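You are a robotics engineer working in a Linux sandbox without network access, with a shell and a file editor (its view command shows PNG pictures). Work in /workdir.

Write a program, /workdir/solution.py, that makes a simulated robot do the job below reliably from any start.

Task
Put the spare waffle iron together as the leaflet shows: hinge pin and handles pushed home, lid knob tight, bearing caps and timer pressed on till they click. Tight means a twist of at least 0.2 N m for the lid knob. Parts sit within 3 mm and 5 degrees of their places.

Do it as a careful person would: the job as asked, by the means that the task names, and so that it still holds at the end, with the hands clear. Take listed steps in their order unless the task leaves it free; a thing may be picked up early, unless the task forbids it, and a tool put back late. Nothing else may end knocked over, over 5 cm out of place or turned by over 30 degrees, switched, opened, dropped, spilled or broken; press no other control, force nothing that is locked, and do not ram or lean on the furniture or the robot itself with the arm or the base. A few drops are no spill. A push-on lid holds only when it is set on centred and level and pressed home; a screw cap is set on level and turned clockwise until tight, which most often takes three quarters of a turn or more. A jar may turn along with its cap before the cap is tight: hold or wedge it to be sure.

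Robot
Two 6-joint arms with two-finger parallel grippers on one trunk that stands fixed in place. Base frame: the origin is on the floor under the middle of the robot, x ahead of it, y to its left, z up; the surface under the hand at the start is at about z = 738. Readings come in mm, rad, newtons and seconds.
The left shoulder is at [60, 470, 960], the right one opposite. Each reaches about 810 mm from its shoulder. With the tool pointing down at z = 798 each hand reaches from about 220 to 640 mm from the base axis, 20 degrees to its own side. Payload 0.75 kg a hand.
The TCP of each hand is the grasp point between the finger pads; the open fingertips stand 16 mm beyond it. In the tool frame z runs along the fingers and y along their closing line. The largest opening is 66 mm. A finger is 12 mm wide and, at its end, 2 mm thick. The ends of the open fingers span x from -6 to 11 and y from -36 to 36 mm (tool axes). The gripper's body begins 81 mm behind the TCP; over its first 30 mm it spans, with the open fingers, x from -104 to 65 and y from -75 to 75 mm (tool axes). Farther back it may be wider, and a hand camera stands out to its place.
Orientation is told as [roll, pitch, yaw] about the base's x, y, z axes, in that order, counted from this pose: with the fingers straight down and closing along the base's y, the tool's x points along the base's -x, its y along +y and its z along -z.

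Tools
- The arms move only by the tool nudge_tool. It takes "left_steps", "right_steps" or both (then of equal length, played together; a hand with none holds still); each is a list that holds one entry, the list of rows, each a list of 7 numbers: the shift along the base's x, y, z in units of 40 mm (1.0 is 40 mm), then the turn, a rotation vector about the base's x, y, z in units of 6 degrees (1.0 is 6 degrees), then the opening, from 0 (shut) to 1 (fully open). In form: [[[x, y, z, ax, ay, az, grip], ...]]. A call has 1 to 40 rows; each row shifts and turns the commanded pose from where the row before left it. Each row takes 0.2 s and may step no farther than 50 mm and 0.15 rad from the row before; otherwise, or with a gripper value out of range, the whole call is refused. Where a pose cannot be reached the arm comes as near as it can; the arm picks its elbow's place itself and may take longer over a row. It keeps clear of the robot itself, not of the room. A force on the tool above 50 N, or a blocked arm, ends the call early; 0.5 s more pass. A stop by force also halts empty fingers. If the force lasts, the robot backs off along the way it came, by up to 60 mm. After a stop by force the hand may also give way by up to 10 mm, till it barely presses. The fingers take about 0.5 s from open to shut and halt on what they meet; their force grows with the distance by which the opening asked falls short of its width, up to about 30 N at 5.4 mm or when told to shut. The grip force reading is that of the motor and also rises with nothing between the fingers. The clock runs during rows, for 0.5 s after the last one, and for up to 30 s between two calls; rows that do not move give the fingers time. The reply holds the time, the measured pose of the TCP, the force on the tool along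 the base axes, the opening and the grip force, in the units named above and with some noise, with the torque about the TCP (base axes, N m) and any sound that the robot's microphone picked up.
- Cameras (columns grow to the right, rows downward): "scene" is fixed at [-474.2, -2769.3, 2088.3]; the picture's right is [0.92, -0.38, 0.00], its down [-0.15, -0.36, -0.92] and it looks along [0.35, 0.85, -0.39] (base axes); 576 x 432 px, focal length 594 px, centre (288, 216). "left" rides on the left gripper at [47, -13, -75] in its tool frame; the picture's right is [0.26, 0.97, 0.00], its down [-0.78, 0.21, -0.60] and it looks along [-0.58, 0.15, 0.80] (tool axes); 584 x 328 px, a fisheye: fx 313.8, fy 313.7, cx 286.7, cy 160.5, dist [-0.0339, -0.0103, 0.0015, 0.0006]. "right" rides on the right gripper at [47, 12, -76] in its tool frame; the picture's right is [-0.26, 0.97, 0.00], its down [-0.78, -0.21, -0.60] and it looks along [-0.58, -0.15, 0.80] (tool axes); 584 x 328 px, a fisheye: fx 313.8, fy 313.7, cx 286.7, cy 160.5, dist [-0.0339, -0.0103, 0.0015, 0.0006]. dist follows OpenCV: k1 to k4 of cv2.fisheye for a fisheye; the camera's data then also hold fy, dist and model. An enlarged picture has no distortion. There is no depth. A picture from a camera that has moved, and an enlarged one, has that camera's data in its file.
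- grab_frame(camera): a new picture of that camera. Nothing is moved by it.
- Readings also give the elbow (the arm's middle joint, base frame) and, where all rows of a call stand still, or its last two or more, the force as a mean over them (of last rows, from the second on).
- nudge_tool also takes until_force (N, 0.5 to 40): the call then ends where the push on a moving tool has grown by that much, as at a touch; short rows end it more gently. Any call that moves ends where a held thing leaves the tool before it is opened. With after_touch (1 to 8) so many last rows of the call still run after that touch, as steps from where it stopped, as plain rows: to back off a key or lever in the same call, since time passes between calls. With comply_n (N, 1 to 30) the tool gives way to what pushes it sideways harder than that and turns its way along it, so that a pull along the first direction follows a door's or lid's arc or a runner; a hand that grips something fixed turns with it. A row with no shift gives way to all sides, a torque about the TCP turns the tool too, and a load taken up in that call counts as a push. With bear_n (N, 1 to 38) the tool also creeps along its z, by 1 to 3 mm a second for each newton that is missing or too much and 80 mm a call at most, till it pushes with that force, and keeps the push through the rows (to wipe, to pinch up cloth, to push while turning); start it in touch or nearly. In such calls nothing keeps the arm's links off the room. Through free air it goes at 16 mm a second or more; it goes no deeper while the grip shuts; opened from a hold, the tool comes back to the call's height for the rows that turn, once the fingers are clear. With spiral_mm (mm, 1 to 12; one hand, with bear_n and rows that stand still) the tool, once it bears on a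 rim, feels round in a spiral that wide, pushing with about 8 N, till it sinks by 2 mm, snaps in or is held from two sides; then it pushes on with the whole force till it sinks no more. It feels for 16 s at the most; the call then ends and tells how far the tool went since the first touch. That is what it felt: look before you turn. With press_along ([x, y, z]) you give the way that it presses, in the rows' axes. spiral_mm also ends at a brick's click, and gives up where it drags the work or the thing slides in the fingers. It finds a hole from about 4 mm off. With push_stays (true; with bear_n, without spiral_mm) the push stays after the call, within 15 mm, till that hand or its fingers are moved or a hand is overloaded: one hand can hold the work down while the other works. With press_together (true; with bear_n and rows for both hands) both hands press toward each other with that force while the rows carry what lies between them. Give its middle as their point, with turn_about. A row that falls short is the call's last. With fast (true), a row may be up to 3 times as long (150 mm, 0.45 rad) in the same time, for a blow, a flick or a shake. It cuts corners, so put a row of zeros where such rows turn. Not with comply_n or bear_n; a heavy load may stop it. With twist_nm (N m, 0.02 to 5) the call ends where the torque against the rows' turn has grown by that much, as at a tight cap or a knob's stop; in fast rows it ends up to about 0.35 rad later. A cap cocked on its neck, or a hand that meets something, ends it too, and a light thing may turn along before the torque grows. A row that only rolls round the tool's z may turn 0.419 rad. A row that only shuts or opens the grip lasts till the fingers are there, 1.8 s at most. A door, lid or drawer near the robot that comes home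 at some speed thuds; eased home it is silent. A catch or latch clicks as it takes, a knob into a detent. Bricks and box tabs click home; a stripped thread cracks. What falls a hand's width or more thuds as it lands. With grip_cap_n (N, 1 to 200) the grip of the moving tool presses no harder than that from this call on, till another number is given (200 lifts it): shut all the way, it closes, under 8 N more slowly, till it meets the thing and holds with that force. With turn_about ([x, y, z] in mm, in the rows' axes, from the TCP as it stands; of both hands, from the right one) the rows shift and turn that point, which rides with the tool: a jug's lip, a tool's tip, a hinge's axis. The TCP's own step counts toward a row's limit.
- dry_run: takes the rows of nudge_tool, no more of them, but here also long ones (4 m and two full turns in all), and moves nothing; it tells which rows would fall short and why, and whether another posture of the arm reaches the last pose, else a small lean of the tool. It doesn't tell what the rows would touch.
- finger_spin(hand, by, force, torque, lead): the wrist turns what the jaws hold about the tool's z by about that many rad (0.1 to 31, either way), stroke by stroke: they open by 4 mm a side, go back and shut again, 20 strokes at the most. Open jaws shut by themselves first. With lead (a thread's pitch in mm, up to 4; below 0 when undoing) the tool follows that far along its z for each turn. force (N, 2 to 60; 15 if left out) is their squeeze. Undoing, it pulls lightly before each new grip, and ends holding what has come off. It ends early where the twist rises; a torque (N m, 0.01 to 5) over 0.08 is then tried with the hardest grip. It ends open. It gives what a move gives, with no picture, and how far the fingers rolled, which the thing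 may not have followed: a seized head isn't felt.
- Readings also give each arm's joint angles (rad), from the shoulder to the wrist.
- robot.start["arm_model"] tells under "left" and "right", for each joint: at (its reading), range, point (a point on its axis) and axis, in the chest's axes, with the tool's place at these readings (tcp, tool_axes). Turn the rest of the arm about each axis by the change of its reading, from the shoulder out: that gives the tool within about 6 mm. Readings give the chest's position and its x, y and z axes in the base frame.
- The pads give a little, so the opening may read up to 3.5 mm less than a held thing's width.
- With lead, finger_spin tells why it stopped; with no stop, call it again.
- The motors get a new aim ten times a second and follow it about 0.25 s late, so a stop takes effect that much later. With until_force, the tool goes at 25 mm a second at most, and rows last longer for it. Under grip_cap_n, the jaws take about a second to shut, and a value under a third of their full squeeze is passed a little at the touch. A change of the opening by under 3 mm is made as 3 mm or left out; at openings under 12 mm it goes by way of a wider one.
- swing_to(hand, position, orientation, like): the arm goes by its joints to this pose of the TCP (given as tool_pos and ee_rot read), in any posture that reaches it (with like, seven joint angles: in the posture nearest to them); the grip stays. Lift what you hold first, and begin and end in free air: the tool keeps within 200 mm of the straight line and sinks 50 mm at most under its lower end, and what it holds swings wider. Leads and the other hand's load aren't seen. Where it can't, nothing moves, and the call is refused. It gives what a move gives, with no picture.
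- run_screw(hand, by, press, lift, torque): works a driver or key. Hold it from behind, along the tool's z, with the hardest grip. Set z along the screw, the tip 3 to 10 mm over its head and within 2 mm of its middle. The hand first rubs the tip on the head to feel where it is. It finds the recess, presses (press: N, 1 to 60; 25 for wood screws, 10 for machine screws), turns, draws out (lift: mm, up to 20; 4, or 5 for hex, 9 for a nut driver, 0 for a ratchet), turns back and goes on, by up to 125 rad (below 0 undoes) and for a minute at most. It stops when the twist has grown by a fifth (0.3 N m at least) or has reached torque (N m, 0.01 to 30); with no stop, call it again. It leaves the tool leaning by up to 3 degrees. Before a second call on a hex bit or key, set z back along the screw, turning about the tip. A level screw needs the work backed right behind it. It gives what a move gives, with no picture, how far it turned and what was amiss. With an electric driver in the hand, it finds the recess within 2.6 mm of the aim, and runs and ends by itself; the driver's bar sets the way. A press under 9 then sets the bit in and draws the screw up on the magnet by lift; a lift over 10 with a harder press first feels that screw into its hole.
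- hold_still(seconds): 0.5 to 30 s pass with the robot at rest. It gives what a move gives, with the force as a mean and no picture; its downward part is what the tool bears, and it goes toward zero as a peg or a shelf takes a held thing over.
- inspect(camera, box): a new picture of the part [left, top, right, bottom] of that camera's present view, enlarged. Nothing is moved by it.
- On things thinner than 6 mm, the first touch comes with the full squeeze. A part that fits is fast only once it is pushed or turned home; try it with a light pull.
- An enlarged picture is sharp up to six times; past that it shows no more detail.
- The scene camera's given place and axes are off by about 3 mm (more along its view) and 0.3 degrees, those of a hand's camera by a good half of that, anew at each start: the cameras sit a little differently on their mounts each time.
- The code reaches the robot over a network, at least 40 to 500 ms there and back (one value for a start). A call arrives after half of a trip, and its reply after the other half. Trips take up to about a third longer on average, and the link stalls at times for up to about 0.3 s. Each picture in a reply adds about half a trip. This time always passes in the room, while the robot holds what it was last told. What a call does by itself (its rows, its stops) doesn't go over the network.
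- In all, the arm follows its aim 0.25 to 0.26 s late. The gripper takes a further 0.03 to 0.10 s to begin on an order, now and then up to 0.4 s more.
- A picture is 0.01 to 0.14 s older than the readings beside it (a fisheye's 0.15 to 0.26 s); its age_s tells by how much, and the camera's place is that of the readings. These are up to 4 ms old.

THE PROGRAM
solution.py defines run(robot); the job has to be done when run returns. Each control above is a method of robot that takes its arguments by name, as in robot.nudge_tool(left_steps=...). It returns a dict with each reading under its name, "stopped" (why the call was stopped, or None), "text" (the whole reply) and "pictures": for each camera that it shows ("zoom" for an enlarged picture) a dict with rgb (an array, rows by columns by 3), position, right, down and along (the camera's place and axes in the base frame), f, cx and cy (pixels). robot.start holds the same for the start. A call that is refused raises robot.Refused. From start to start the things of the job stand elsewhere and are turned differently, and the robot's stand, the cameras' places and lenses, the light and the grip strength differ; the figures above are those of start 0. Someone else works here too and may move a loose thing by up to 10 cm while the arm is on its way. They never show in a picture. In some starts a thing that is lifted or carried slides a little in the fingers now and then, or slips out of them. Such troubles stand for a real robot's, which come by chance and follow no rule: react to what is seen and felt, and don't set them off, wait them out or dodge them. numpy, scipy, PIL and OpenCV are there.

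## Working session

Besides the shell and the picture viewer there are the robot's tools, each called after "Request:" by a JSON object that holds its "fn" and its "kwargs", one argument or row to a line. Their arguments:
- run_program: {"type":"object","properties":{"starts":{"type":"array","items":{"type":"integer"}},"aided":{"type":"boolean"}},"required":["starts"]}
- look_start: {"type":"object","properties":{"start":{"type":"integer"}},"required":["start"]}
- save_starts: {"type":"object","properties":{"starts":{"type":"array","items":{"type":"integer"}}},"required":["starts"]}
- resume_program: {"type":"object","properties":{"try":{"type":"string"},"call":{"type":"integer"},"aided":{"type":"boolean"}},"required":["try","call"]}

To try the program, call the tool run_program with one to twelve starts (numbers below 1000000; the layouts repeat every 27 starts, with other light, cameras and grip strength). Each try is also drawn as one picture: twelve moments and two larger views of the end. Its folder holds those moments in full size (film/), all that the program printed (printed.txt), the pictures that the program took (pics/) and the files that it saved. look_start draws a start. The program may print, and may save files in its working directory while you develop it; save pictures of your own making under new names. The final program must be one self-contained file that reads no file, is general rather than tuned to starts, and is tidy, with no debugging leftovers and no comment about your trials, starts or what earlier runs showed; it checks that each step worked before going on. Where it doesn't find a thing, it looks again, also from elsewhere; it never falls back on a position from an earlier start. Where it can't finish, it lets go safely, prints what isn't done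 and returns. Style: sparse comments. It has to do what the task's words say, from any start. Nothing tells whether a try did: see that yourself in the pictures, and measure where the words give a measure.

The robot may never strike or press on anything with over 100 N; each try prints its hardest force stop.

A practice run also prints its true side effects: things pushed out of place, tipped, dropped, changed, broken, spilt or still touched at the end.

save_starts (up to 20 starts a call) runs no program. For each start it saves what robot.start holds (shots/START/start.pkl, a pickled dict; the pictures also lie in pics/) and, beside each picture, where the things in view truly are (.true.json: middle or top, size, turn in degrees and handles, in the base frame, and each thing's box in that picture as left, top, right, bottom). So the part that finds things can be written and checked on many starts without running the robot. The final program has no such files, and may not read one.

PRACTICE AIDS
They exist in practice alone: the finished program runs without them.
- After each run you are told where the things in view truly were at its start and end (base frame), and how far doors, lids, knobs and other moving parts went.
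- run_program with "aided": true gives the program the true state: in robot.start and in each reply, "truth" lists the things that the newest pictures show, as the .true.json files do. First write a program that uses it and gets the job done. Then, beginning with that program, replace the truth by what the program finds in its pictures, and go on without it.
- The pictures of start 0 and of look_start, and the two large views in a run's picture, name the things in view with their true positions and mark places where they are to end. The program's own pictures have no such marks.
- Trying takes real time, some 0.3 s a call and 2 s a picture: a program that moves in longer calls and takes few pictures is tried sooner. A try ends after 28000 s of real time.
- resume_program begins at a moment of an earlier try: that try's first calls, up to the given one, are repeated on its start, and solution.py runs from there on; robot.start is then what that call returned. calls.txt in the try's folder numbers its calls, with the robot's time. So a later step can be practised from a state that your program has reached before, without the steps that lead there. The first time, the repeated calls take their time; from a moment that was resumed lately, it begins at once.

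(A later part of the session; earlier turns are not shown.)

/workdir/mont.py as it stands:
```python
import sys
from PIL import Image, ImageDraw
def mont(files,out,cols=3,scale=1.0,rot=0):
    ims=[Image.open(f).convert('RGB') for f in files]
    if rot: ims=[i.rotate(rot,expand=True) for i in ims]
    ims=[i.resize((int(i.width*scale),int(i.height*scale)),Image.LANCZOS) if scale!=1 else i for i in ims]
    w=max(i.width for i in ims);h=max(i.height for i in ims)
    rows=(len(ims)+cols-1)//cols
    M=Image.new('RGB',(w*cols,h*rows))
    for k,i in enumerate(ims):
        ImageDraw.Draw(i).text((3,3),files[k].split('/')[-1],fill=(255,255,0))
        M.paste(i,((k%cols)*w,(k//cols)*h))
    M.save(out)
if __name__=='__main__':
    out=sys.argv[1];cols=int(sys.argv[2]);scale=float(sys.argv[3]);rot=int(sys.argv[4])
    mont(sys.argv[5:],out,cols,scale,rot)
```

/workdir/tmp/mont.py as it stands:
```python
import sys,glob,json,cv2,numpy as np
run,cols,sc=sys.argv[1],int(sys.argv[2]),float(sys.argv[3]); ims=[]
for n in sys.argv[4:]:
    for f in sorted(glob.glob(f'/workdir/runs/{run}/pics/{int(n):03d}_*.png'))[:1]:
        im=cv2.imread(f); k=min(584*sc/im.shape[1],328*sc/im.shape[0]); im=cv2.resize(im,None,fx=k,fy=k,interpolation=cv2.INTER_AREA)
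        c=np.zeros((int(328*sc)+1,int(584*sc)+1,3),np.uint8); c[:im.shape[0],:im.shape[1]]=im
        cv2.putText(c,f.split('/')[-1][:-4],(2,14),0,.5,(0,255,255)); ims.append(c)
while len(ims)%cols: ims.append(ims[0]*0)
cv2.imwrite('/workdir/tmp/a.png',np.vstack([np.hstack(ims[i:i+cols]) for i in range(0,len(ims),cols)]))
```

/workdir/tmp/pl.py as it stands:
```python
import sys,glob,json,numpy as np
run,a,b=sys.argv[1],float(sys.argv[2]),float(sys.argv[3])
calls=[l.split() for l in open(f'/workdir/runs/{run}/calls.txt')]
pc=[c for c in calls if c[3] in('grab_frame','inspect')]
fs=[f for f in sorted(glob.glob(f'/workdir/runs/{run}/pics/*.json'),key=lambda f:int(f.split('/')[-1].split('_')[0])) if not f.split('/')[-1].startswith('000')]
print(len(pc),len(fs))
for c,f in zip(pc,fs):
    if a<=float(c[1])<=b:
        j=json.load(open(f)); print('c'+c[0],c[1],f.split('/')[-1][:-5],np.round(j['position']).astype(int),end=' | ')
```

View /workdir/tmp/a.png

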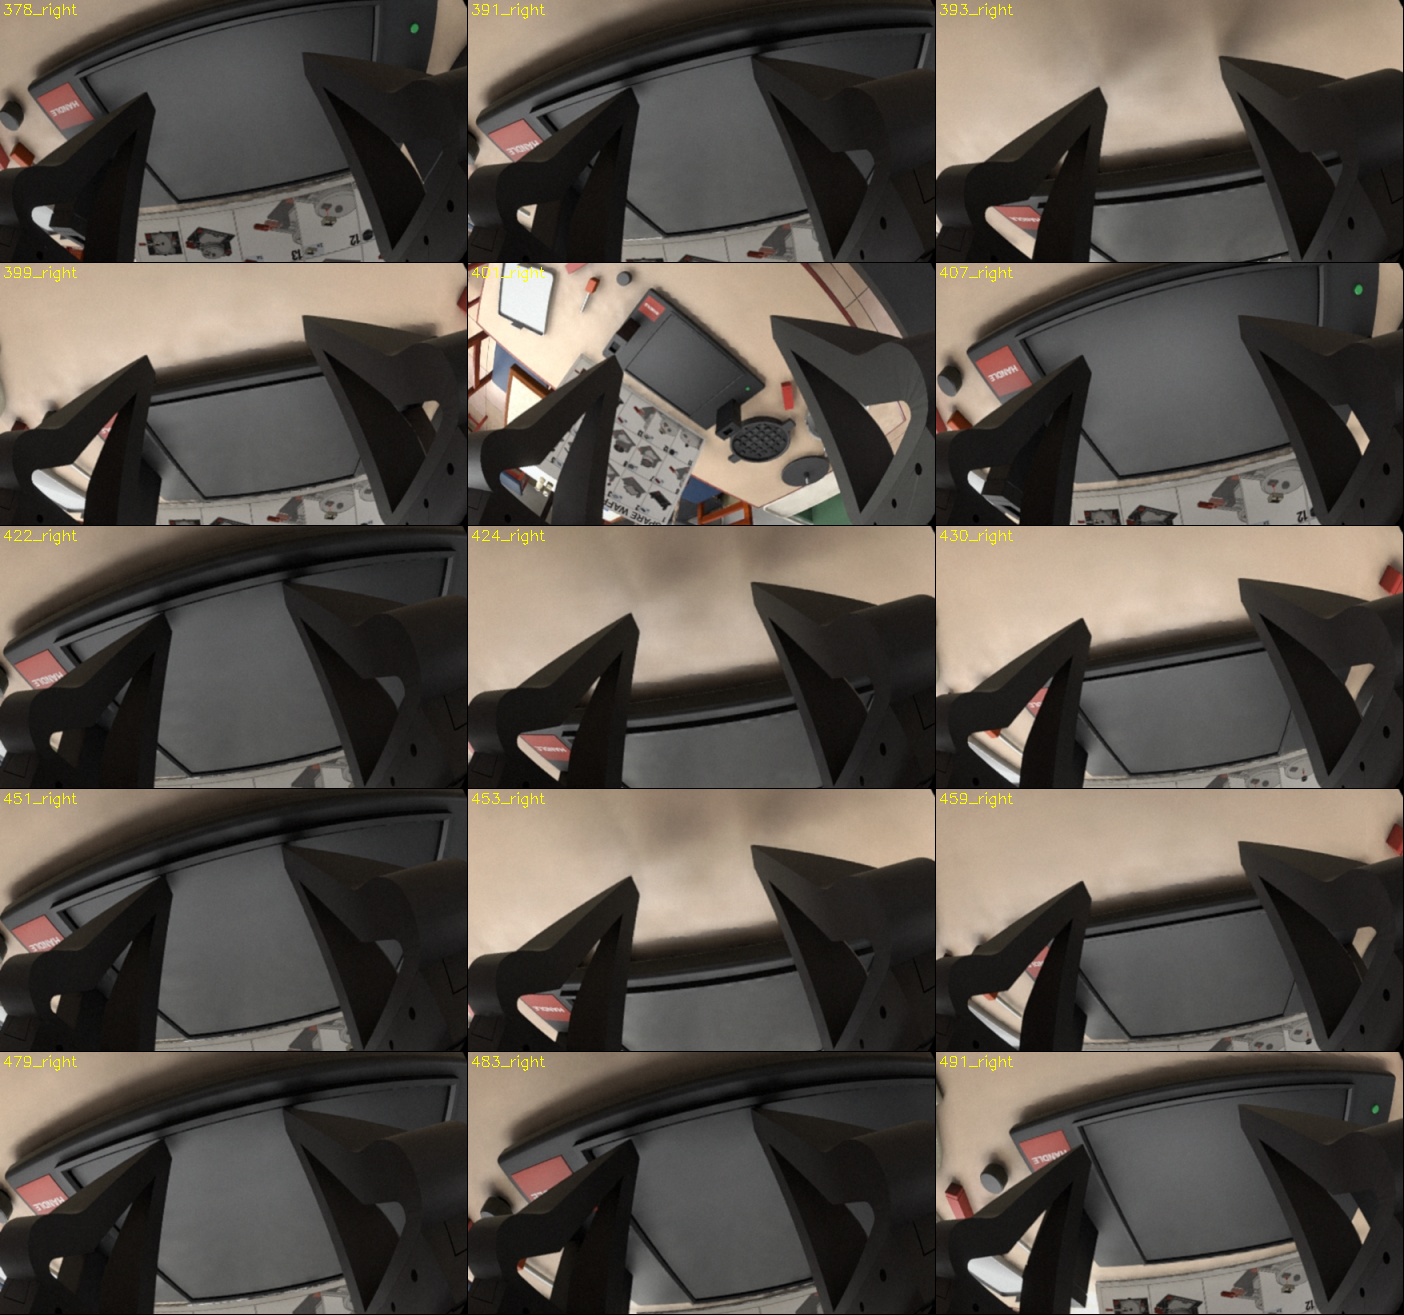

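```bash
cd /workdir && python tmp/pl.py 069_start210 1290 1570; echo; python tmp/pl.py 069_start205 1560 1800; grep -l "frame is not where" runs/0*/printed.txt; grep -l "missed the eared" runs/0*/printed.txt
```

```text
200 200
c725 1294.7 781_zoom [ 296 -394  998] | c726 1295.3 782_zoom [ 221 -125  979] | c728 1324.1 784_left [517 197 889] | c742 1346.8 799_right [ 166 -255 1113] | c744 1369.4 801_left [511 192 893] | c757 1389.2 814_right [ 163 -252 1115] | c759 1409.7 817_left [512 192 896] | c771 1429.3 829_right [ 224 -172 1161] | c773 1451.5 831_left [510 192 891] | c785 1471.0 843_right [ 204 -296 1114] | c787 1494.0 846_left [508 188 891] | c799 1513.2 858_right [ 163 -256 1111] | c801 1535.1 860_left [513 195 893] | 
601 601
c870 1564.5 930_right [ 312 -536  933] | c878 1576.6 938_right [ 308 -535  903] | c882 1599.2 942_right [ 165 -209 1115] | c884 1607.5 945_right [ 194 -554 1226] | c886 1609.7 947_right [ 199 -551 1188] | c891 1623.6 952_right [ 194 -532  991] | c892 1624.6 953_zoom [ 194 -532  991] | c893 1625.0 954_zoom [ 194 -532  991] | c894 1625.3 955_zoom [ 194 -532  991] | c897 1632.0 958_left [ 229  366 1107] | c898 1632.9 959_zoom [ 229  366 1107] | c899 1633.2 960_zoom [ 229  366 1107] | c900 1633.6 961_zoom [ 229  366 1107] | c901 1634.0 962_zoom [ 229  366 1107] | c902 1634.4 963_zoom [ 229  366 1107] | c903 1634.8 964_zoom [ 229  366 1107] | c904 1635.2 965_zoom [ 229  366 1107] | c906 1639.9 967_left [ 486  398 1110] | c907 1641.0 968_zoom [ 486  398 1110] | c908 1641.4 969_zoom [ 486  398 1110] | c909 1641.8 970_zoom [ 486  398 1110] | c910 1642.3 971_zoom [ 486  398 1110] | c911 1642.7 972_zoom [ 486  398 1110] | c912 1643.1 973_zoom [ 486  398 1110] | c914 1646.2 975_left [ 434  237 1109] | c915 1647.7 976_zoom [ 434  237 1109] | c916 1648.2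 977_zoom [ 434  237 1109] | c917 1648.6 978_zoom [ 434  237 1109] | c918 1649.0 979_zoom [ 434  237 1109] | c919 1649.4 980_zoom [ 434  237 1109] | c920 1649.8 981_zoom [ 434  237 1109] | c922 1652.7 983_left [ 347  120 1062] | c923 1654.2 984_zoom [ 347  120 1062] | c924 1654.6 985_zoom [ 347  120 1062] | c925 1655.0 986_zoom [ 347  120 1062] | c927 1657.9 988_left [ 218  103 1103] | c928 1659.3 989_zoom [ 218  103 1103] | c931 1667.8 992_right [ 189 -465 1033] | c932 1668.9 993_zoom [ 189 -465 1033] | c933 1669.3 994_zoom [ 189 -465 1033] | c935 1675.2 996_right [ 494 -533 1034] | c936 1676.7 997_zoom [ 494 -533 1034] | c937 1677.1 998_zoom [ 494 -533 1034] | c938 1677.5 999_zoom [ 494 -533 1034] | c940 1680.6 1001_right [ 375 -390 1032] | c941 1682.1 1002_zoom [ 375 -390 1032] | c942 1682.5 1003_zoom [ 375 -390 1032] | c944 1686.3 1005_right [ 295 -235 1034] | c946 1691.2 1007_right [ 184 -333 1033] | c947 1692.5 1008_zoom [ 184 -333 1033] | c948 1693.1 1010_zoom [ 184 -333 1033] | c949 1693.5 1011_zoom [ 184 -333 1033] | c950 1693.9 1012_zoom [ 184 -333 1033] | c952 1697.2 1014_right [ 175 -186 1032] | c953 1698.6 1015_zoom [ 175 -186 1032] | c955 1706.0 1017_right [ 159 -477 1159] | c958 1714.7 1020_left [176 109 974] | c959 1715.9 1021_zoom [176 109 974] | c960 1716.3 1022_zoom [176 109 974] | c961 1716.6 1023_zoom [176 109 974] | c962 1717.0 1024_zoom [176 109 974] | c965 1725.8 1027_right [ 154 -480 1040] | c966 1726.9 1028_zoom [ 154 -480 1040] | c967 1727.3 1029_zoom [ 154 -480 1040] | c968 1727.7 1030_zoom [ 154 -480 1040] | c970 1732.6 1032_right [ 382 -527  963] | c971 1734.0 1033_zoom [ 382 -527  963] | c972 1734.5 1034_zoom [ 382 -527  963] | c973 1734.9 1035_zoom [ 382 -527  963] | c975 1738.7 1037_right [ 370 -339 1008] | c977 1742.5 1039_right [ 377 -211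 1008] | c978 1743.9 1040_zoom [ 377 -211 1008] | c980 1749.4 1042_right [ 186 -303 1003] | c981 1750.7 1043_zoom [ 186 -303 1003] | c982 1751.1 1044_zoom [ 186 -303 1003] | c984 1754.7 1046_right [ 253 -173 1005] | c985 1756.2 1047_zoom [ 253 -173 1005] | c986 1756.5 1048_zoom [ 253 -173 1005] | c988 1763.2 1050_right [ 188 -516 1190] | c989 1764.3 1051_zoom [ 188 -516 1190] | c990 1764.8 1052_zoom [ 188 -516 1190] | c991 1765.2 1053_zoom [ 188 -516 1190] | c992 1765.6 1054_zoom [ 188 -516 1190] | c993 1766.0 1055_zoom [ 188 -516 1190] | c996 1773.2 1058_left [211 248 968] | c997 1774.3 1059_zoom [211 248 968] | c998 1774.7 1060_zoom [211 248 968] | c999 1775.1 1061_zoom [211 248 968] | c1000 1775.5 1062_zoom [211 248 968] | c1002 1779.4 1064_left [409 339 969] | c1003 1780.7 1065_zoom [409 339 969] | c1004 1781.1 1066_zoom [409 339 969] | c1005 1781.5 1067_zoom [409 339 969] | c1007 1785.4 1070_left [215 477 943] | c1008 1786.2 1071_zoom [215 477 943] | c1009 1786.7 1072_zoom [215 477 943] | c1010 1787.1 1073_zoom [215 477 943] | c1011 1787.5 1074_zoom [215 477 943] | c1012 1788.0 1075_zoom [215 477 943] | c1015 1794.4 1078_left [ 350  492 1050] | runs/055_start37/printed.txt
runs/064_start77/printed.txt
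runs/069_start200/printed.txt
runs/069_start210/printed.txt
```

```bash
cd /workdir && cat src/f_arm.py; sed -n '/def frame_shape/,/^def /p;/def eared/,/^def /p' src/d_parts.py; sed -n '150,175p' src/d_parts.py
```

```text
# ---------------------------------------------------------------- the arms

DRAG, DRAG_BY_LOAD = vec(0.1, 0.27, 0.1, 0.14, 0.15, 0.14) * DEG, vec(0, 0.06, 0.06, 0, 0, 0) * DEG
GIVE = vec(0.88, 0.23, 0.23, 0.85, 0.9, 3.0) * DEG
SAG = vec(0, 0.65, 0.6, 0, 0, 0)
EASE, STRAIN, STRENGTH = 10.0, 10.3, 10.6
Q_MID = vec(0.5, 0.3, 1.5, 0, 1.2, 0)
DRIFT = spread(0.45, 0.45, 0.45, 0.08, 0.08, 0.08)
FINGER = np.array([(-1.6, 0, 16), (8.5, 0, 16), (8.5, 1.3, 16), (-1.6, 1.3, 16), (18, 5, -34), (18, 25, -34),
                   (-29, 7, -60), (-29, 25, -60), (18, 7, -60), (18, 25, -60)])
KNUCKLE = np.array([(21 + 11 * np.cos(a), y, 11 * np.sin(a) - 46) for a in np.arange(12) * np.pi / 6 for y in (5, 26)]
                   + [(x, y, -66) for x in (-28, 24) for y in (6, 30)])


def corners(x, y, z):
    return np.array([(a, b, c) for a in x for b in y for c in z], float)


def crust(points, step):
    """Points all over the convex hull of some corners."""
    found = []
    for a, b, c in points[ConvexHull(points).simplices]:
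        n = int(1.5 * np.linalg.norm([b - a, c - a, c - b], axis=1).max() / step) + 1
        i, j = np.nonzero(np.add.outer(np.arange(n + 1), np.arange(n + 1)) <= n)
        found.append(a + np.outer(i / n, b - a) + np.outer(j / n, c - a))
    return thinned(np.vstack(found), step)


JAW = [FINGER, KNUCKLE, corners((-26, 22), (5, 40), (-95, -64))]
PALM = [corners((-28, 24), pm(75), (-102, -77)), corners(pm(28), pm(32), (-220, -100)),
        corners((-112, -58), pm(22), (-137, -92)), corners((-60, -28), pm(20), (-137, -105)),
        corners((25, 66), pm(26), (-102, -64))]
JAW_POINTS = np.vstack([crust(FINGER, 3.0)[crust(FINGER, 3.0)[:, 2] > -15]] + [crust(P, 9.0) for P in JAW])
PALM_POINTS = np.vstack([crust(P, 18.0) for P in PALM])
JAW_SOLIDS, PALM_SOLIDS = [hull(P) for P in JAW], [hull(P) for P in PALM]


def hand_points(width):
    jaw = JAW_POINTS + EY * width / 2
    return np.vstack([jaw, jaw * (1, -1, 1), PALM_POINTS])


def hand_shape(width):
    s = Shape(1)
    for body in PALM_SOLIDS:
        s.solid(body)
    for body in JAW_SOLIDS:
        for k in BOTH:
            s.solid(Convex(body.n * (1, k, 1), body.d + body.n[:, 1] * width / 2))
    return s


def finger_edges(width):
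    s = Shape(1.5)
    for k in BOTH:
        back, front, outer, heel, brow = [(x, k * (y + width / 2), z) for x, y, z in (
            (-1.62, -0.13, 16), (8.45, -0.13, 16), (8.45, 1.14, 16), (-23.5, 5.94, -45), (15.65, 18.96, -22))]
        s.line(front, back, (0, -k, 0), EZ, weight=3)
        s.line(back, heel, (0, -k, 0), (-1, 0, 0.15))
        s.line(outer, brow, (0, k, 0.4), (1, 0, 0.25))
    return s.done()


def from_platform(P):
    """Distances from the slab that carries the arms."""
    return np.linalg.norm(np.maximum(P[:, ::2] - (178, 838), 0), axis=1)


def from_body(hand, T):
    P = apply(T, PALM_POINTS)
    return min(from_platform(P).min(), np.linalg.norm((P - shoulder(hand))[:, :2], axis=1).min() - 35)


def read_pose(reply, hand):
    roll, pitch, yaw = reply[hand + "_ee_rot"]
    return pose(reply[hand + "_tool_pos"], rz(yaw) @ ry(pitch) @ rx(roll) @ DOWN)


class Arm:
    """One arm: where its tool truly is, and the rows that bring it somewhere in spite of play and sag."""

    def __init__(self, hand, start, belief):
        self.hand, self.belief = hand, belief
        self.errors = np.zeros(36)
        deviation = np.r_[vec(1.5, 0.6, 0.6, 3.5, 2.5, 4) * DEG, np.full(6, 0.25 * DEG),
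                          vec(0, 0.03, 0.08, 0.3, 0.3, 0) * DEG, 5, 5, 5, np.full(3, 0.35 * DEG),
                          0.8, 0.8, 0.8, np.full(3, 0.1 * DEG), np.sqrt(np.diag(DRIFT))]
        belief.add(self, np.diag(deviation ** 2))
        self.held = self.hold = self.touching = self.eased = self.watched = self.q = None
        self.borne, self.borne_at, self.slipped = 0.0, np.zeros(3), False
        self.grip, self.bias, self.side, self.pushing = 1.0, np.zeros(6), np.zeros(6), np.zeros(3)
        self.note(start)
        self.lose_track()
        self.given_mount = inv(read_pose(start, hand)) @ Camera(start["pictures"][hand]).T
        self.lens = Camera(start["pictures"][hand])
        self.eye = Body(belief, self, self.given_mount, spread(1.8, 1.8, 1.8, 0.17, 0.17, 0.17))
        self.fingers = Body(belief, self, np.eye(4), np.zeros((6, 6)))

    def note(self, reply):
        q = np.delete(np.array(reply[self.hand + "_joint angles"], float), 2)
        finer = joints_for(self.hand, read_pose(reply, self.hand))
        if finer is not None and np.abs(finer - q).max() < 0.004:
            q = finer
        if self.q is not None:
            far, turned = gap(forward(self.hand, q), forward(self.hand, self.q))
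            kept = np.exp(-far / 200 - turned / 1.5)
            self.errors[30:] *= kept
            self.belief.fade(slice(self.at.stop - 6, self.at.stop), kept, (1 - kept ** 2) * DRIFT)
        self.q = self.last = q
        self.width = reply[self.hand + "_gripper_width"]
        self.force = np.array(reply.get(self.hand + "_mean force", reply[self.hand + "_contact_force"]))

    def has_hold(self):
        return not self.slipped and self.width > max(self.hold.width - 6, 0.4 * self.hold.width)

    def load(self, q):
        return weight_torques(self.hand, q) + torques(self.hand, q, -EZ * self.borne, self.borne_at)

    def effort(self, q, weight):
        """How hard it is for the shoulder to raise a weight; it holds and lowers more than it raises."""
        return weight_torques(self.hand, q)[1] + 0.6 * torques(self.hand, q, -EZ * weight)[1]

    def _offsets(self, q):
        e = self.errors
        return e[:6] + e[6:12] * (q - Q_MID) + e[12:18] * self.load(q)

    def _ends(self):
        S = pose(shoulder(self.hand))
        return S @ screw(self.errors[18:24]) @ inv(S), screw(self.errors[24:30] + self.errors[30:])

    def pose(self, q=None):
        q = self.q if q is None else q
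        base, tool = self._ends()
        return base @ forward(self.hand, q + self._offsets(q)) @ tool

    def joints(self, T, margin=0.05):
        """The readings at which the tool truly is at T, or None."""
        base, tool = self._ends()
        q = joints_for(self.hand, inv(base) @ T @ inv(tool))
        if q is None or margin and T[0, 3] < 420 and from_body(self.hand, T) < 12:
            return None
        q = q - self._offsets(q - self.errors[:6])
        inside = np.all(q > Q_LOW + margin) and np.all(q < Q_HIGH - margin)
        return q if inside and q[2] > 0.3 + margin and q[4] > 0.15 + margin else None

    def inward(self, T):
        return unit((shoulder(self.hand) - T[:3, 3]) * (1, 1, 0))

    def slopes(self):
        axes, points, T = arm_axes(self.hand, self.q + self._offsets(self.q))
        J = np.vstack([(np.cross(axes, T[:3, 3] - points) @ T[:3, :3]).T, (axes @ T[:3, :3]).T])
        G = np.zeros((6, len(self.belief.P)))
        G[:, self.at] = np.hstack([J, J * (self.q - Q_MID), J * self.load(self.q),
                                   adjoint(inv(T) @ pose(shoulder(self.hand))), np.eye(6), np.eye(6)])
        return G

    def shift(self, dx):
        self.errors = self.errors + dx

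    def sag(self, q):
        return GIVE * (self.load(q) - (1 - SAG) * weight_torques(self.hand, q))

    def drag(self, q):
        """How far friction lets each joint trail its aim."""
        return DRAG + DRAG_BY_LOAD * np.abs(self.load(q))

    def softness(self, way):
        """How far the tool gives along a direction, in mm for each newton."""
        return 1000 * GIVE @ torques(self.hand, self.q, way) ** 2

    def rows(self, path, push=None):
        """Rows for a list of joint readings; push is a force that the tool is to exert at the end."""
        rows, self.eased = [], None
        for k, q in enumerate(path):
            drag = self.drag(q)
            self.side = np.clip(self.side + (q - self.last) / (0.04 * DEG + 0.1 * drag), -1, 1)
            self.aim = q - self.sag(q) - self.bias + self.side * drag
            if push is not None:
                self.aim = self.aim + GIVE * torques(self.hand, q, push[k])
            rows += self.rows_to(forward(self.hand, self.aim))
            self.last = q
        return rows

    def rows_to(self, T):
        shift = T[:3, 3] - self.command[:3, 3]
        turn = rotvec(T[:3, :3] @ self.command[:3, :3].T)
        n = int(max(np.linalg.norm(shift) / 48, np.linalg.norm(turn) / 0.145)) + 1
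        self.command = T
        return [[*map(float, shift / 40 / n), *map(float, turn / (6 * DEG) / n), self.grip]] * n

    def still(self, count):
        return [[0.0] * 6 + [self.grip]] * count

    def learn(self):
        """After a move through free air: correct the sag by where the joints came to rest."""
        if self.side[1] < 0 and self.effort(self.q, self.borne) > STRENGTH:
            return
        off, drag = self.q - self.aim - self.sag(self.q) - self.bias, self.drag(self.q)
        sliding = np.abs(self.side) > 0.9
        beyond = off - np.clip(off, -drag, drag)
        self.bias += np.where(sliding, 0.5 * (off + self.side * drag + beyond), beyond)
        self.side = np.clip(-(self.q - self.aim - self.sag(self.q) - self.bias) / drag, -1, 1)
        if np.abs(self.bias).max() > 2 * DEG:
            self.bias[:] = 0
            self.lose_track()

    def lose_track(self):
        """After a stop the robot's own aim is not known; it is to be set to where the arm is."""
        self.side[:] = 0
        self.aim = self.q - self.sag(self.q) - self.bias
        self.command = self.astray = forward(self.hand, self.aim)

    def limbs(self, q=None):
        elbow, wrist, _ = arm_points(self.hand, self.q if q is None else q)
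        return np.vstack([np.linspace(shoulder(self.hand), elbow, 6)[2:], np.linspace(elbow, wrist, 9)[1:]])

    def mask(self, view):
        covered = np.zeros(view.free.shape, np.uint8)
        back = inv(self.eye.local)
        for k in BOTH:
            for piece in (FINGER, KNUCKLE):
                P = apply(back, (piece + EY * self.width / 2) * (1, k, 1))
                P = P[P[:, 2] > 1]
                rim = P[ConvexHull(P[:, :2] / P[:, 2:]).vertices]
                rim = np.concatenate([np.linspace(rim[i - 1], rim[i], 8) for i in range(len(rim))])
                cv2.fillPoly(covered, [np.clip(view.cam.pixels(rim), -9000, 9000).round().astype(np.int32)], 1)
        grow = 2 * int(1.5 + view.cam.f[0] / 300) + 1
        view.free = (cv2.dilate(covered, np.ones((grow, grow))) == 0) & (view.rgb.max(2) > 0)
def frame_shape(s):
    s.box(pm(170), pm(105), (2, 17.6), r=3)
    s.prism(rectangle(pm(105.5), pm(95.5)), (17.6, 20.5), caps=(INNER, CREASE), sides=False)
    s.prism(rectangle(pm(101.5), pm(91.5))[::-1], (17.6, 20.5), caps=(INNER, CREASE), sides=False)
    s.solid(cuboid(pm(105.5), pm(95.5), (17.6, 20.5)), cuboid(pm(101.5), pm(91.5), (0, 50)))
    for x in (-150, 150):
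        s.box(pm(14.8, x), pm(27.7), (17.6, 104), r=0.8, caps=(INNER, CREASE), solid=False)
        s.solid(cuboid(pm(14.8, x), pm(27.7), (17.6, 104)), cuboid(pm(8.2, x), pm(12.2), (90, 120)), r=1)
        s.prism(rectangle(pm(7, x), pm(11))[::-1], (90, 102.8), caps=(None, CREASE), sides=False)
        s.prism(rectangle(pm(8.2, x), pm(12.2))[::-1], (90, 104), caps=(None, CREASE), sides=False)
    s.patch(pm(22, 140), pm(20, -71.7), 18.1)
    s.ring(4, 19, (1, 0), (0, 1), centre=(-140, -72))


def pan_shape(s):
def eared_shape(s):
    s.ring(87, 25, (1, 0), (0, 1), keep=lambda P: np.abs(P[:, 0]) > 0.16)
    s.ring(81.1, 25, (-1, 0), (0, 1))
    s.ring(87, 0, (1, 0), (0, -1), r=1)
    s.rod(87, (2, 25), solid=False)
    s.solid(drum(87, (0, 25)), drum(81.1, (10, 99)), r=1)
    for k in BOTH:
        s.box(pm(14), pm(14, k * 101), (13.2, 25), skip=(1 - k,))
    for i in range(-3, 4):
        for j in range(-3, 4):
            if i * i + j * j <= 9:
                s.box(pm(6.15, i * 23), pm(6.15, j * 23), (10, 18), caps=(None, CREASE), sides=False)


def bossed_shape(s):
    """turns: how many ways round it looks the same (0: any); centre: of its weight; weight: about, in N."""

    def __init__(self, name, draw, step, turns, centre, weight):
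        self.name, self.turns, self.centre, self.weight = name, turns, vec(*centre), weight
        self.shape = Shape(step)
        draw(self.shape)
        self.shape.done()
        self.skin = self.shape.skin(3.0)
        self.coarse = thinned(self.skin, 9.0)
        self.field = 2.2 * self.shape.size + 80


FRAME = Kind("frame", frame_shape, 2.5, 1, (0, 0, 20), 12)
PAN = Kind("drip pan", pan_shape, 3, 2, (0, 0, 4), 2.8)
BLOCK = Kind("bearing block", block_shape, 1.5, 2, (0, 0, 21), 0.2)
HOUSING = Kind("housing", housing_shape, 2.5, 1, (8, 0, 12), 5.5)
CAP = Kind("bearing cap", cap_shape, 1.5, 2, (0, 0, 22), 0.2)
HANDLE = Kind("handle", handle_shape, 1.5, 1, (2, 0, 10), 0.2)
EARED = Kind("eared grid", eared_shape, 3, 2, (0, 0, 10), 6.5)
BOSSED = Kind("bossed grid", bossed_shape, 2.5, 0, (0, 0, 10), 7.2)
LID = Kind("lid", lid_shape, 2.5, 1, (12, 0, 22), 5.5)
PIN = Kind("hinge pin", pin_shape, 1.5, 1, (0, -18, 10), 0.3)
KNOB = Kind("lid knob", knob_shape, 1.5, 0, (0, 0, 12), 0.1)
TIMER = Kind("timer", timer_shape, 1.5, 1, (0, 0, 12), 0.2)
```

```bash
cd /workdir; rm -f tmp/a.png tmp/b.png; python tmp/mont.py 069_start205 3 0.8 930 938 942 945 947 952; cp tmp/a.png tmp/b.png; python tmp/mont.py 069_start210 3 0.8 784 801 860; python -c "
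import cv2,numpy as np
cv2.imwrite('/workdir/tmp/a.png',np.vstack([cv2.imread('/workdir/tmp/a.png'),cv2.imread('/workdir/tmp/b.png')]))"; grep -B12 -A3 "missed the eared" runs/064_start77/out.txt | cut -c1-170 | head -40; grep -A8 "done=7 eared" runs/06[048]_start*/out.txt | grep -c "take"; grep -h -A40 "done=7 eared" runs/06[048]_start*/out.txt | grep "adv c[0-9]* l" | grep -o " w[0-9]\.[0-9] " | sort | uniq -c
```

```text
1
      7  w5.9 
      4  w6.0 
     10  w6.1 
      7  w6.2 
      5  w6.3 
      1  w6.4 
      4  w6.6 
```

View /workdir/tmp/a.png

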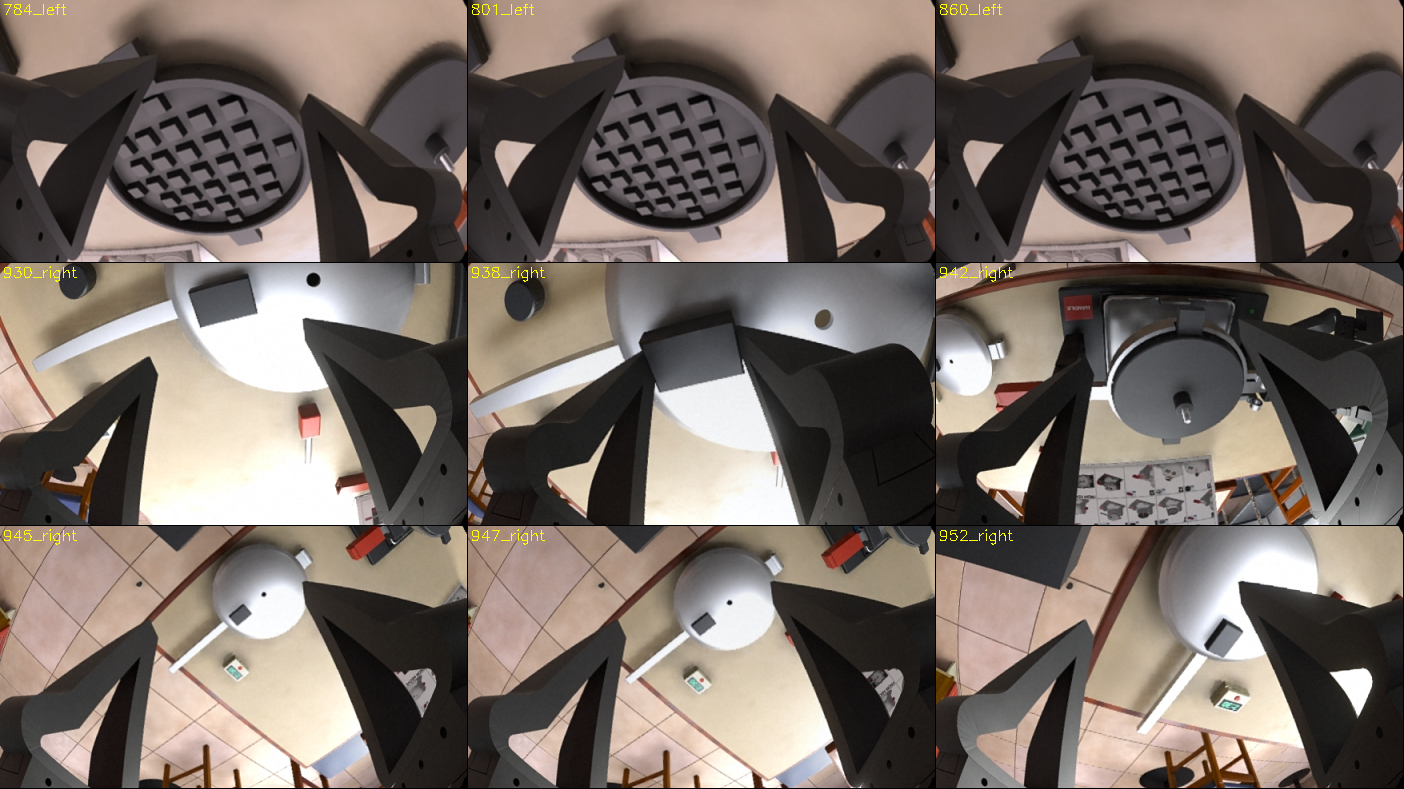

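```bash
cd /workdir && sed -n 728,742p runs/069_start210/calls.txt | tr '\n' ';'; cat > solution.py <<'E'
def run(robot):
    def tell(r):
        print({k: r.get(k) for k in ("left_tool_pos", "left_ee_rot", "left_gripper_width", "left_grasp_force", "left_contact_force", "stopped")})
    tell(robot.start)
    robot.grab_frame(camera="left")
    robot.grab_frame(camera="right")
    robot.inspect(camera="scene", box=[230, 170, 340, 260])
E
cat exp14.py | head -30; grep -n "def advanced" -A8 src/dev_log.py
```

```text
728 1324.1 s grab_frame;729 1326.1 s nudge_tool;730 1327.3 s nudge_tool;731 1328.5 s nudge_tool;732 1329.7 s nudge_tool;733 1331.5 s nudge_tool;734 1332.9 s nudge_tool;735 1334.3 s nudge_tool;736 1335.7 s nudge_tool;737 1337.3 s nudge_tool;738 1339.1 s nudge_tool;739 1341.5 s nudge_tool;740 1343.3 s nudge_tool;741 1346.7 s nudge_tool;742 1346.8 s grab_frame;
def run(robot):
    w = Full(Spy(robot)); w.moves = []
    full_run(w, w.work)
68:    def advanced(self, arm, goal, way, force):
69-        say('      adv c%d %s F%.1f left %.1f off %s w%.1f f%s dq%s' % (self.robot.n, arm.hand[0], force, (goal()[:3, 3] - arm.pose()[:3, 3]) @ way, show(pose(arm.pose()[:3, 3] - goal()[:3, 3], arm.pose()[:3, :3] @ goal()[:3, :3].T)), arm.width, arm.force.round(), ((arm.aim + arm.sag(arm.q) - arm.q) / DEG).round(1)))
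70-    def take(self, arm, part, grip):
71-        T = part.pose() @ grip.T
72-        say('== take', part.kind.name, arm.hand, 'c%d r %.0f tilt %.0f slant %.0f' % (self.robot.n, np.linalg.norm((T[:3, 3] - shoulder(arm.hand))[:2]), np.arccos(-T[2, 2] * .99999) / DEG, grip.slant / DEG))
73-        super().take(arm, part, grip)
74-        say('   held w%.1f' % arm.width, show(inv(pose(PAD)) @ part.local @ grip.shut @ pose(PAD)))
75-    moves = None
76-    def send(self, plans, **how):
```

Request:
{"fn": "resume_program", "kwargs": {
  "try": "069_start210",
  "call": 737,
  "aided": false
}}

```text
start 210: the program ran to its end; ended at 1338 s after 3 calls; force stops 0; side effects: none; picture: runs/070_start210/film.png
truly, at the start (base frame, mm): waffle iron frame middle [607.0, -197.0, 789.0], turned -97.0 degrees; drip pan middle [664.0, -625.0, 753.0], turned -178.0 degrees; bearing block middle [298.0, -60.0, 757.0], turned 121.0 degrees; bearing block middle [329.0, -298.0, 757.0], turned -100.0 degrees; iron housing middle [413.0, 197.0, 762.0], turned -93.0 degrees; eared waffle grid middle [639.0, 113.0, 750.0], turned -95.0 degrees; bossed waffle grid middle [716.0, 320.0, 766.0], turned 104.0 degrees; iron lid middle [326.0, -591.0, 760.0], turned -98.0 degrees; hinge pin middle [429.0, -105.0, 747.0], turned 15.0 degrees; iron handle middle [419.0, -351.0, 747.0], turned -170.0 degrees; iron handle middle [525.0, -467.0, 747.0], turned 164.0 degrees; bearing cap middle [436.0, -207.0, 755.0], turned 80.0 degrees; bearing cap middle [350.0, -167.0, 755.0], turned -69.0 degrees; lid knob middle [263.0, -115.0, 748.0], turned 38.0 degrees; clip-on timer middle [445.0, -281.0, 747.0], turned -84.0 degrees
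truly, at the end (base frame, mm): waffle iron frame middle [346.0, -128.0, 789.0], turned -100.0 degrees; drip pan middle [346.0, -129.0, 771.0], turned -100.0 degrees; bearing block middle [372.0, 20.0, 849.0], turned 80.0 degrees; bearing block middle [321.0, -276.0, 849.0], turned 80.0 degrees; iron housing middle [340.0, -168.0, 868.0], turned -100.0 degrees; eared waffle grid middle [639.0, 113.0, 750.0], turned -95.0 degrees; bossed waffle grid middle [716.0, 320.0, 766.0], turned 104.0 degrees; iron lid middle [326.0, -591.0, 760.0], turned -98.0 degrees; hinge pin middle [533.0, -401.0, 747.0], turned -96.0 degrees; iron handle middle [309.0, -346.0, 863.0], turned -100.0 degrees; iron handle middle [525.0, -467.0, 747.0], turned 164.0 degrees; bearing cap middle [320.0, -276.0, 859.0], turned 80.0 degrees; bearing cap middle [373.0, 20.0, 859.0], turned -100.0 degrees; lid knob middle [375.0, -667.0, 748.0], turned -28.0 degrees; clip-on timer middle [435.0, -411.0, 747.0], turned -156.0 degrees
{'left_tool_pos': [558.6, 173.3, 760.3], 'left_ee_rot': [-0.014, -0.045, -0.623], 'left_gripper_width': 0.0, 'left_grasp_force': 26.2, 'left_contact_force': [6.5, -3.9, 1.4], 'stopped': None}
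```

```bash
cd /workdir; cp tmp/final_069.py solution.py; ls runs/070_start210/pics | tail -8; rm -f tmp/a.png; python - <<'E'
import cv2,glob,numpy as np
fs=sorted(glob.glob('/workdir/runs/070_start210/pics/*.png'),key=lambda f:int(f.split('/')[-1].split('_')[0]))[-3:]
a=cv2.resize(cv2.imread(fs[0]),None,fx=2,fy=2,interpolation=cv2.INTER_CUBIC)
cv2.imwrite('/workdir/tmp/a.png',(255*(a/255.)**0.6).astype(np.uint8))
E
```

```text
795_left.json
795_left.png
796_right.json
796_right.png
797_zoom.json
797_zoom.png
```

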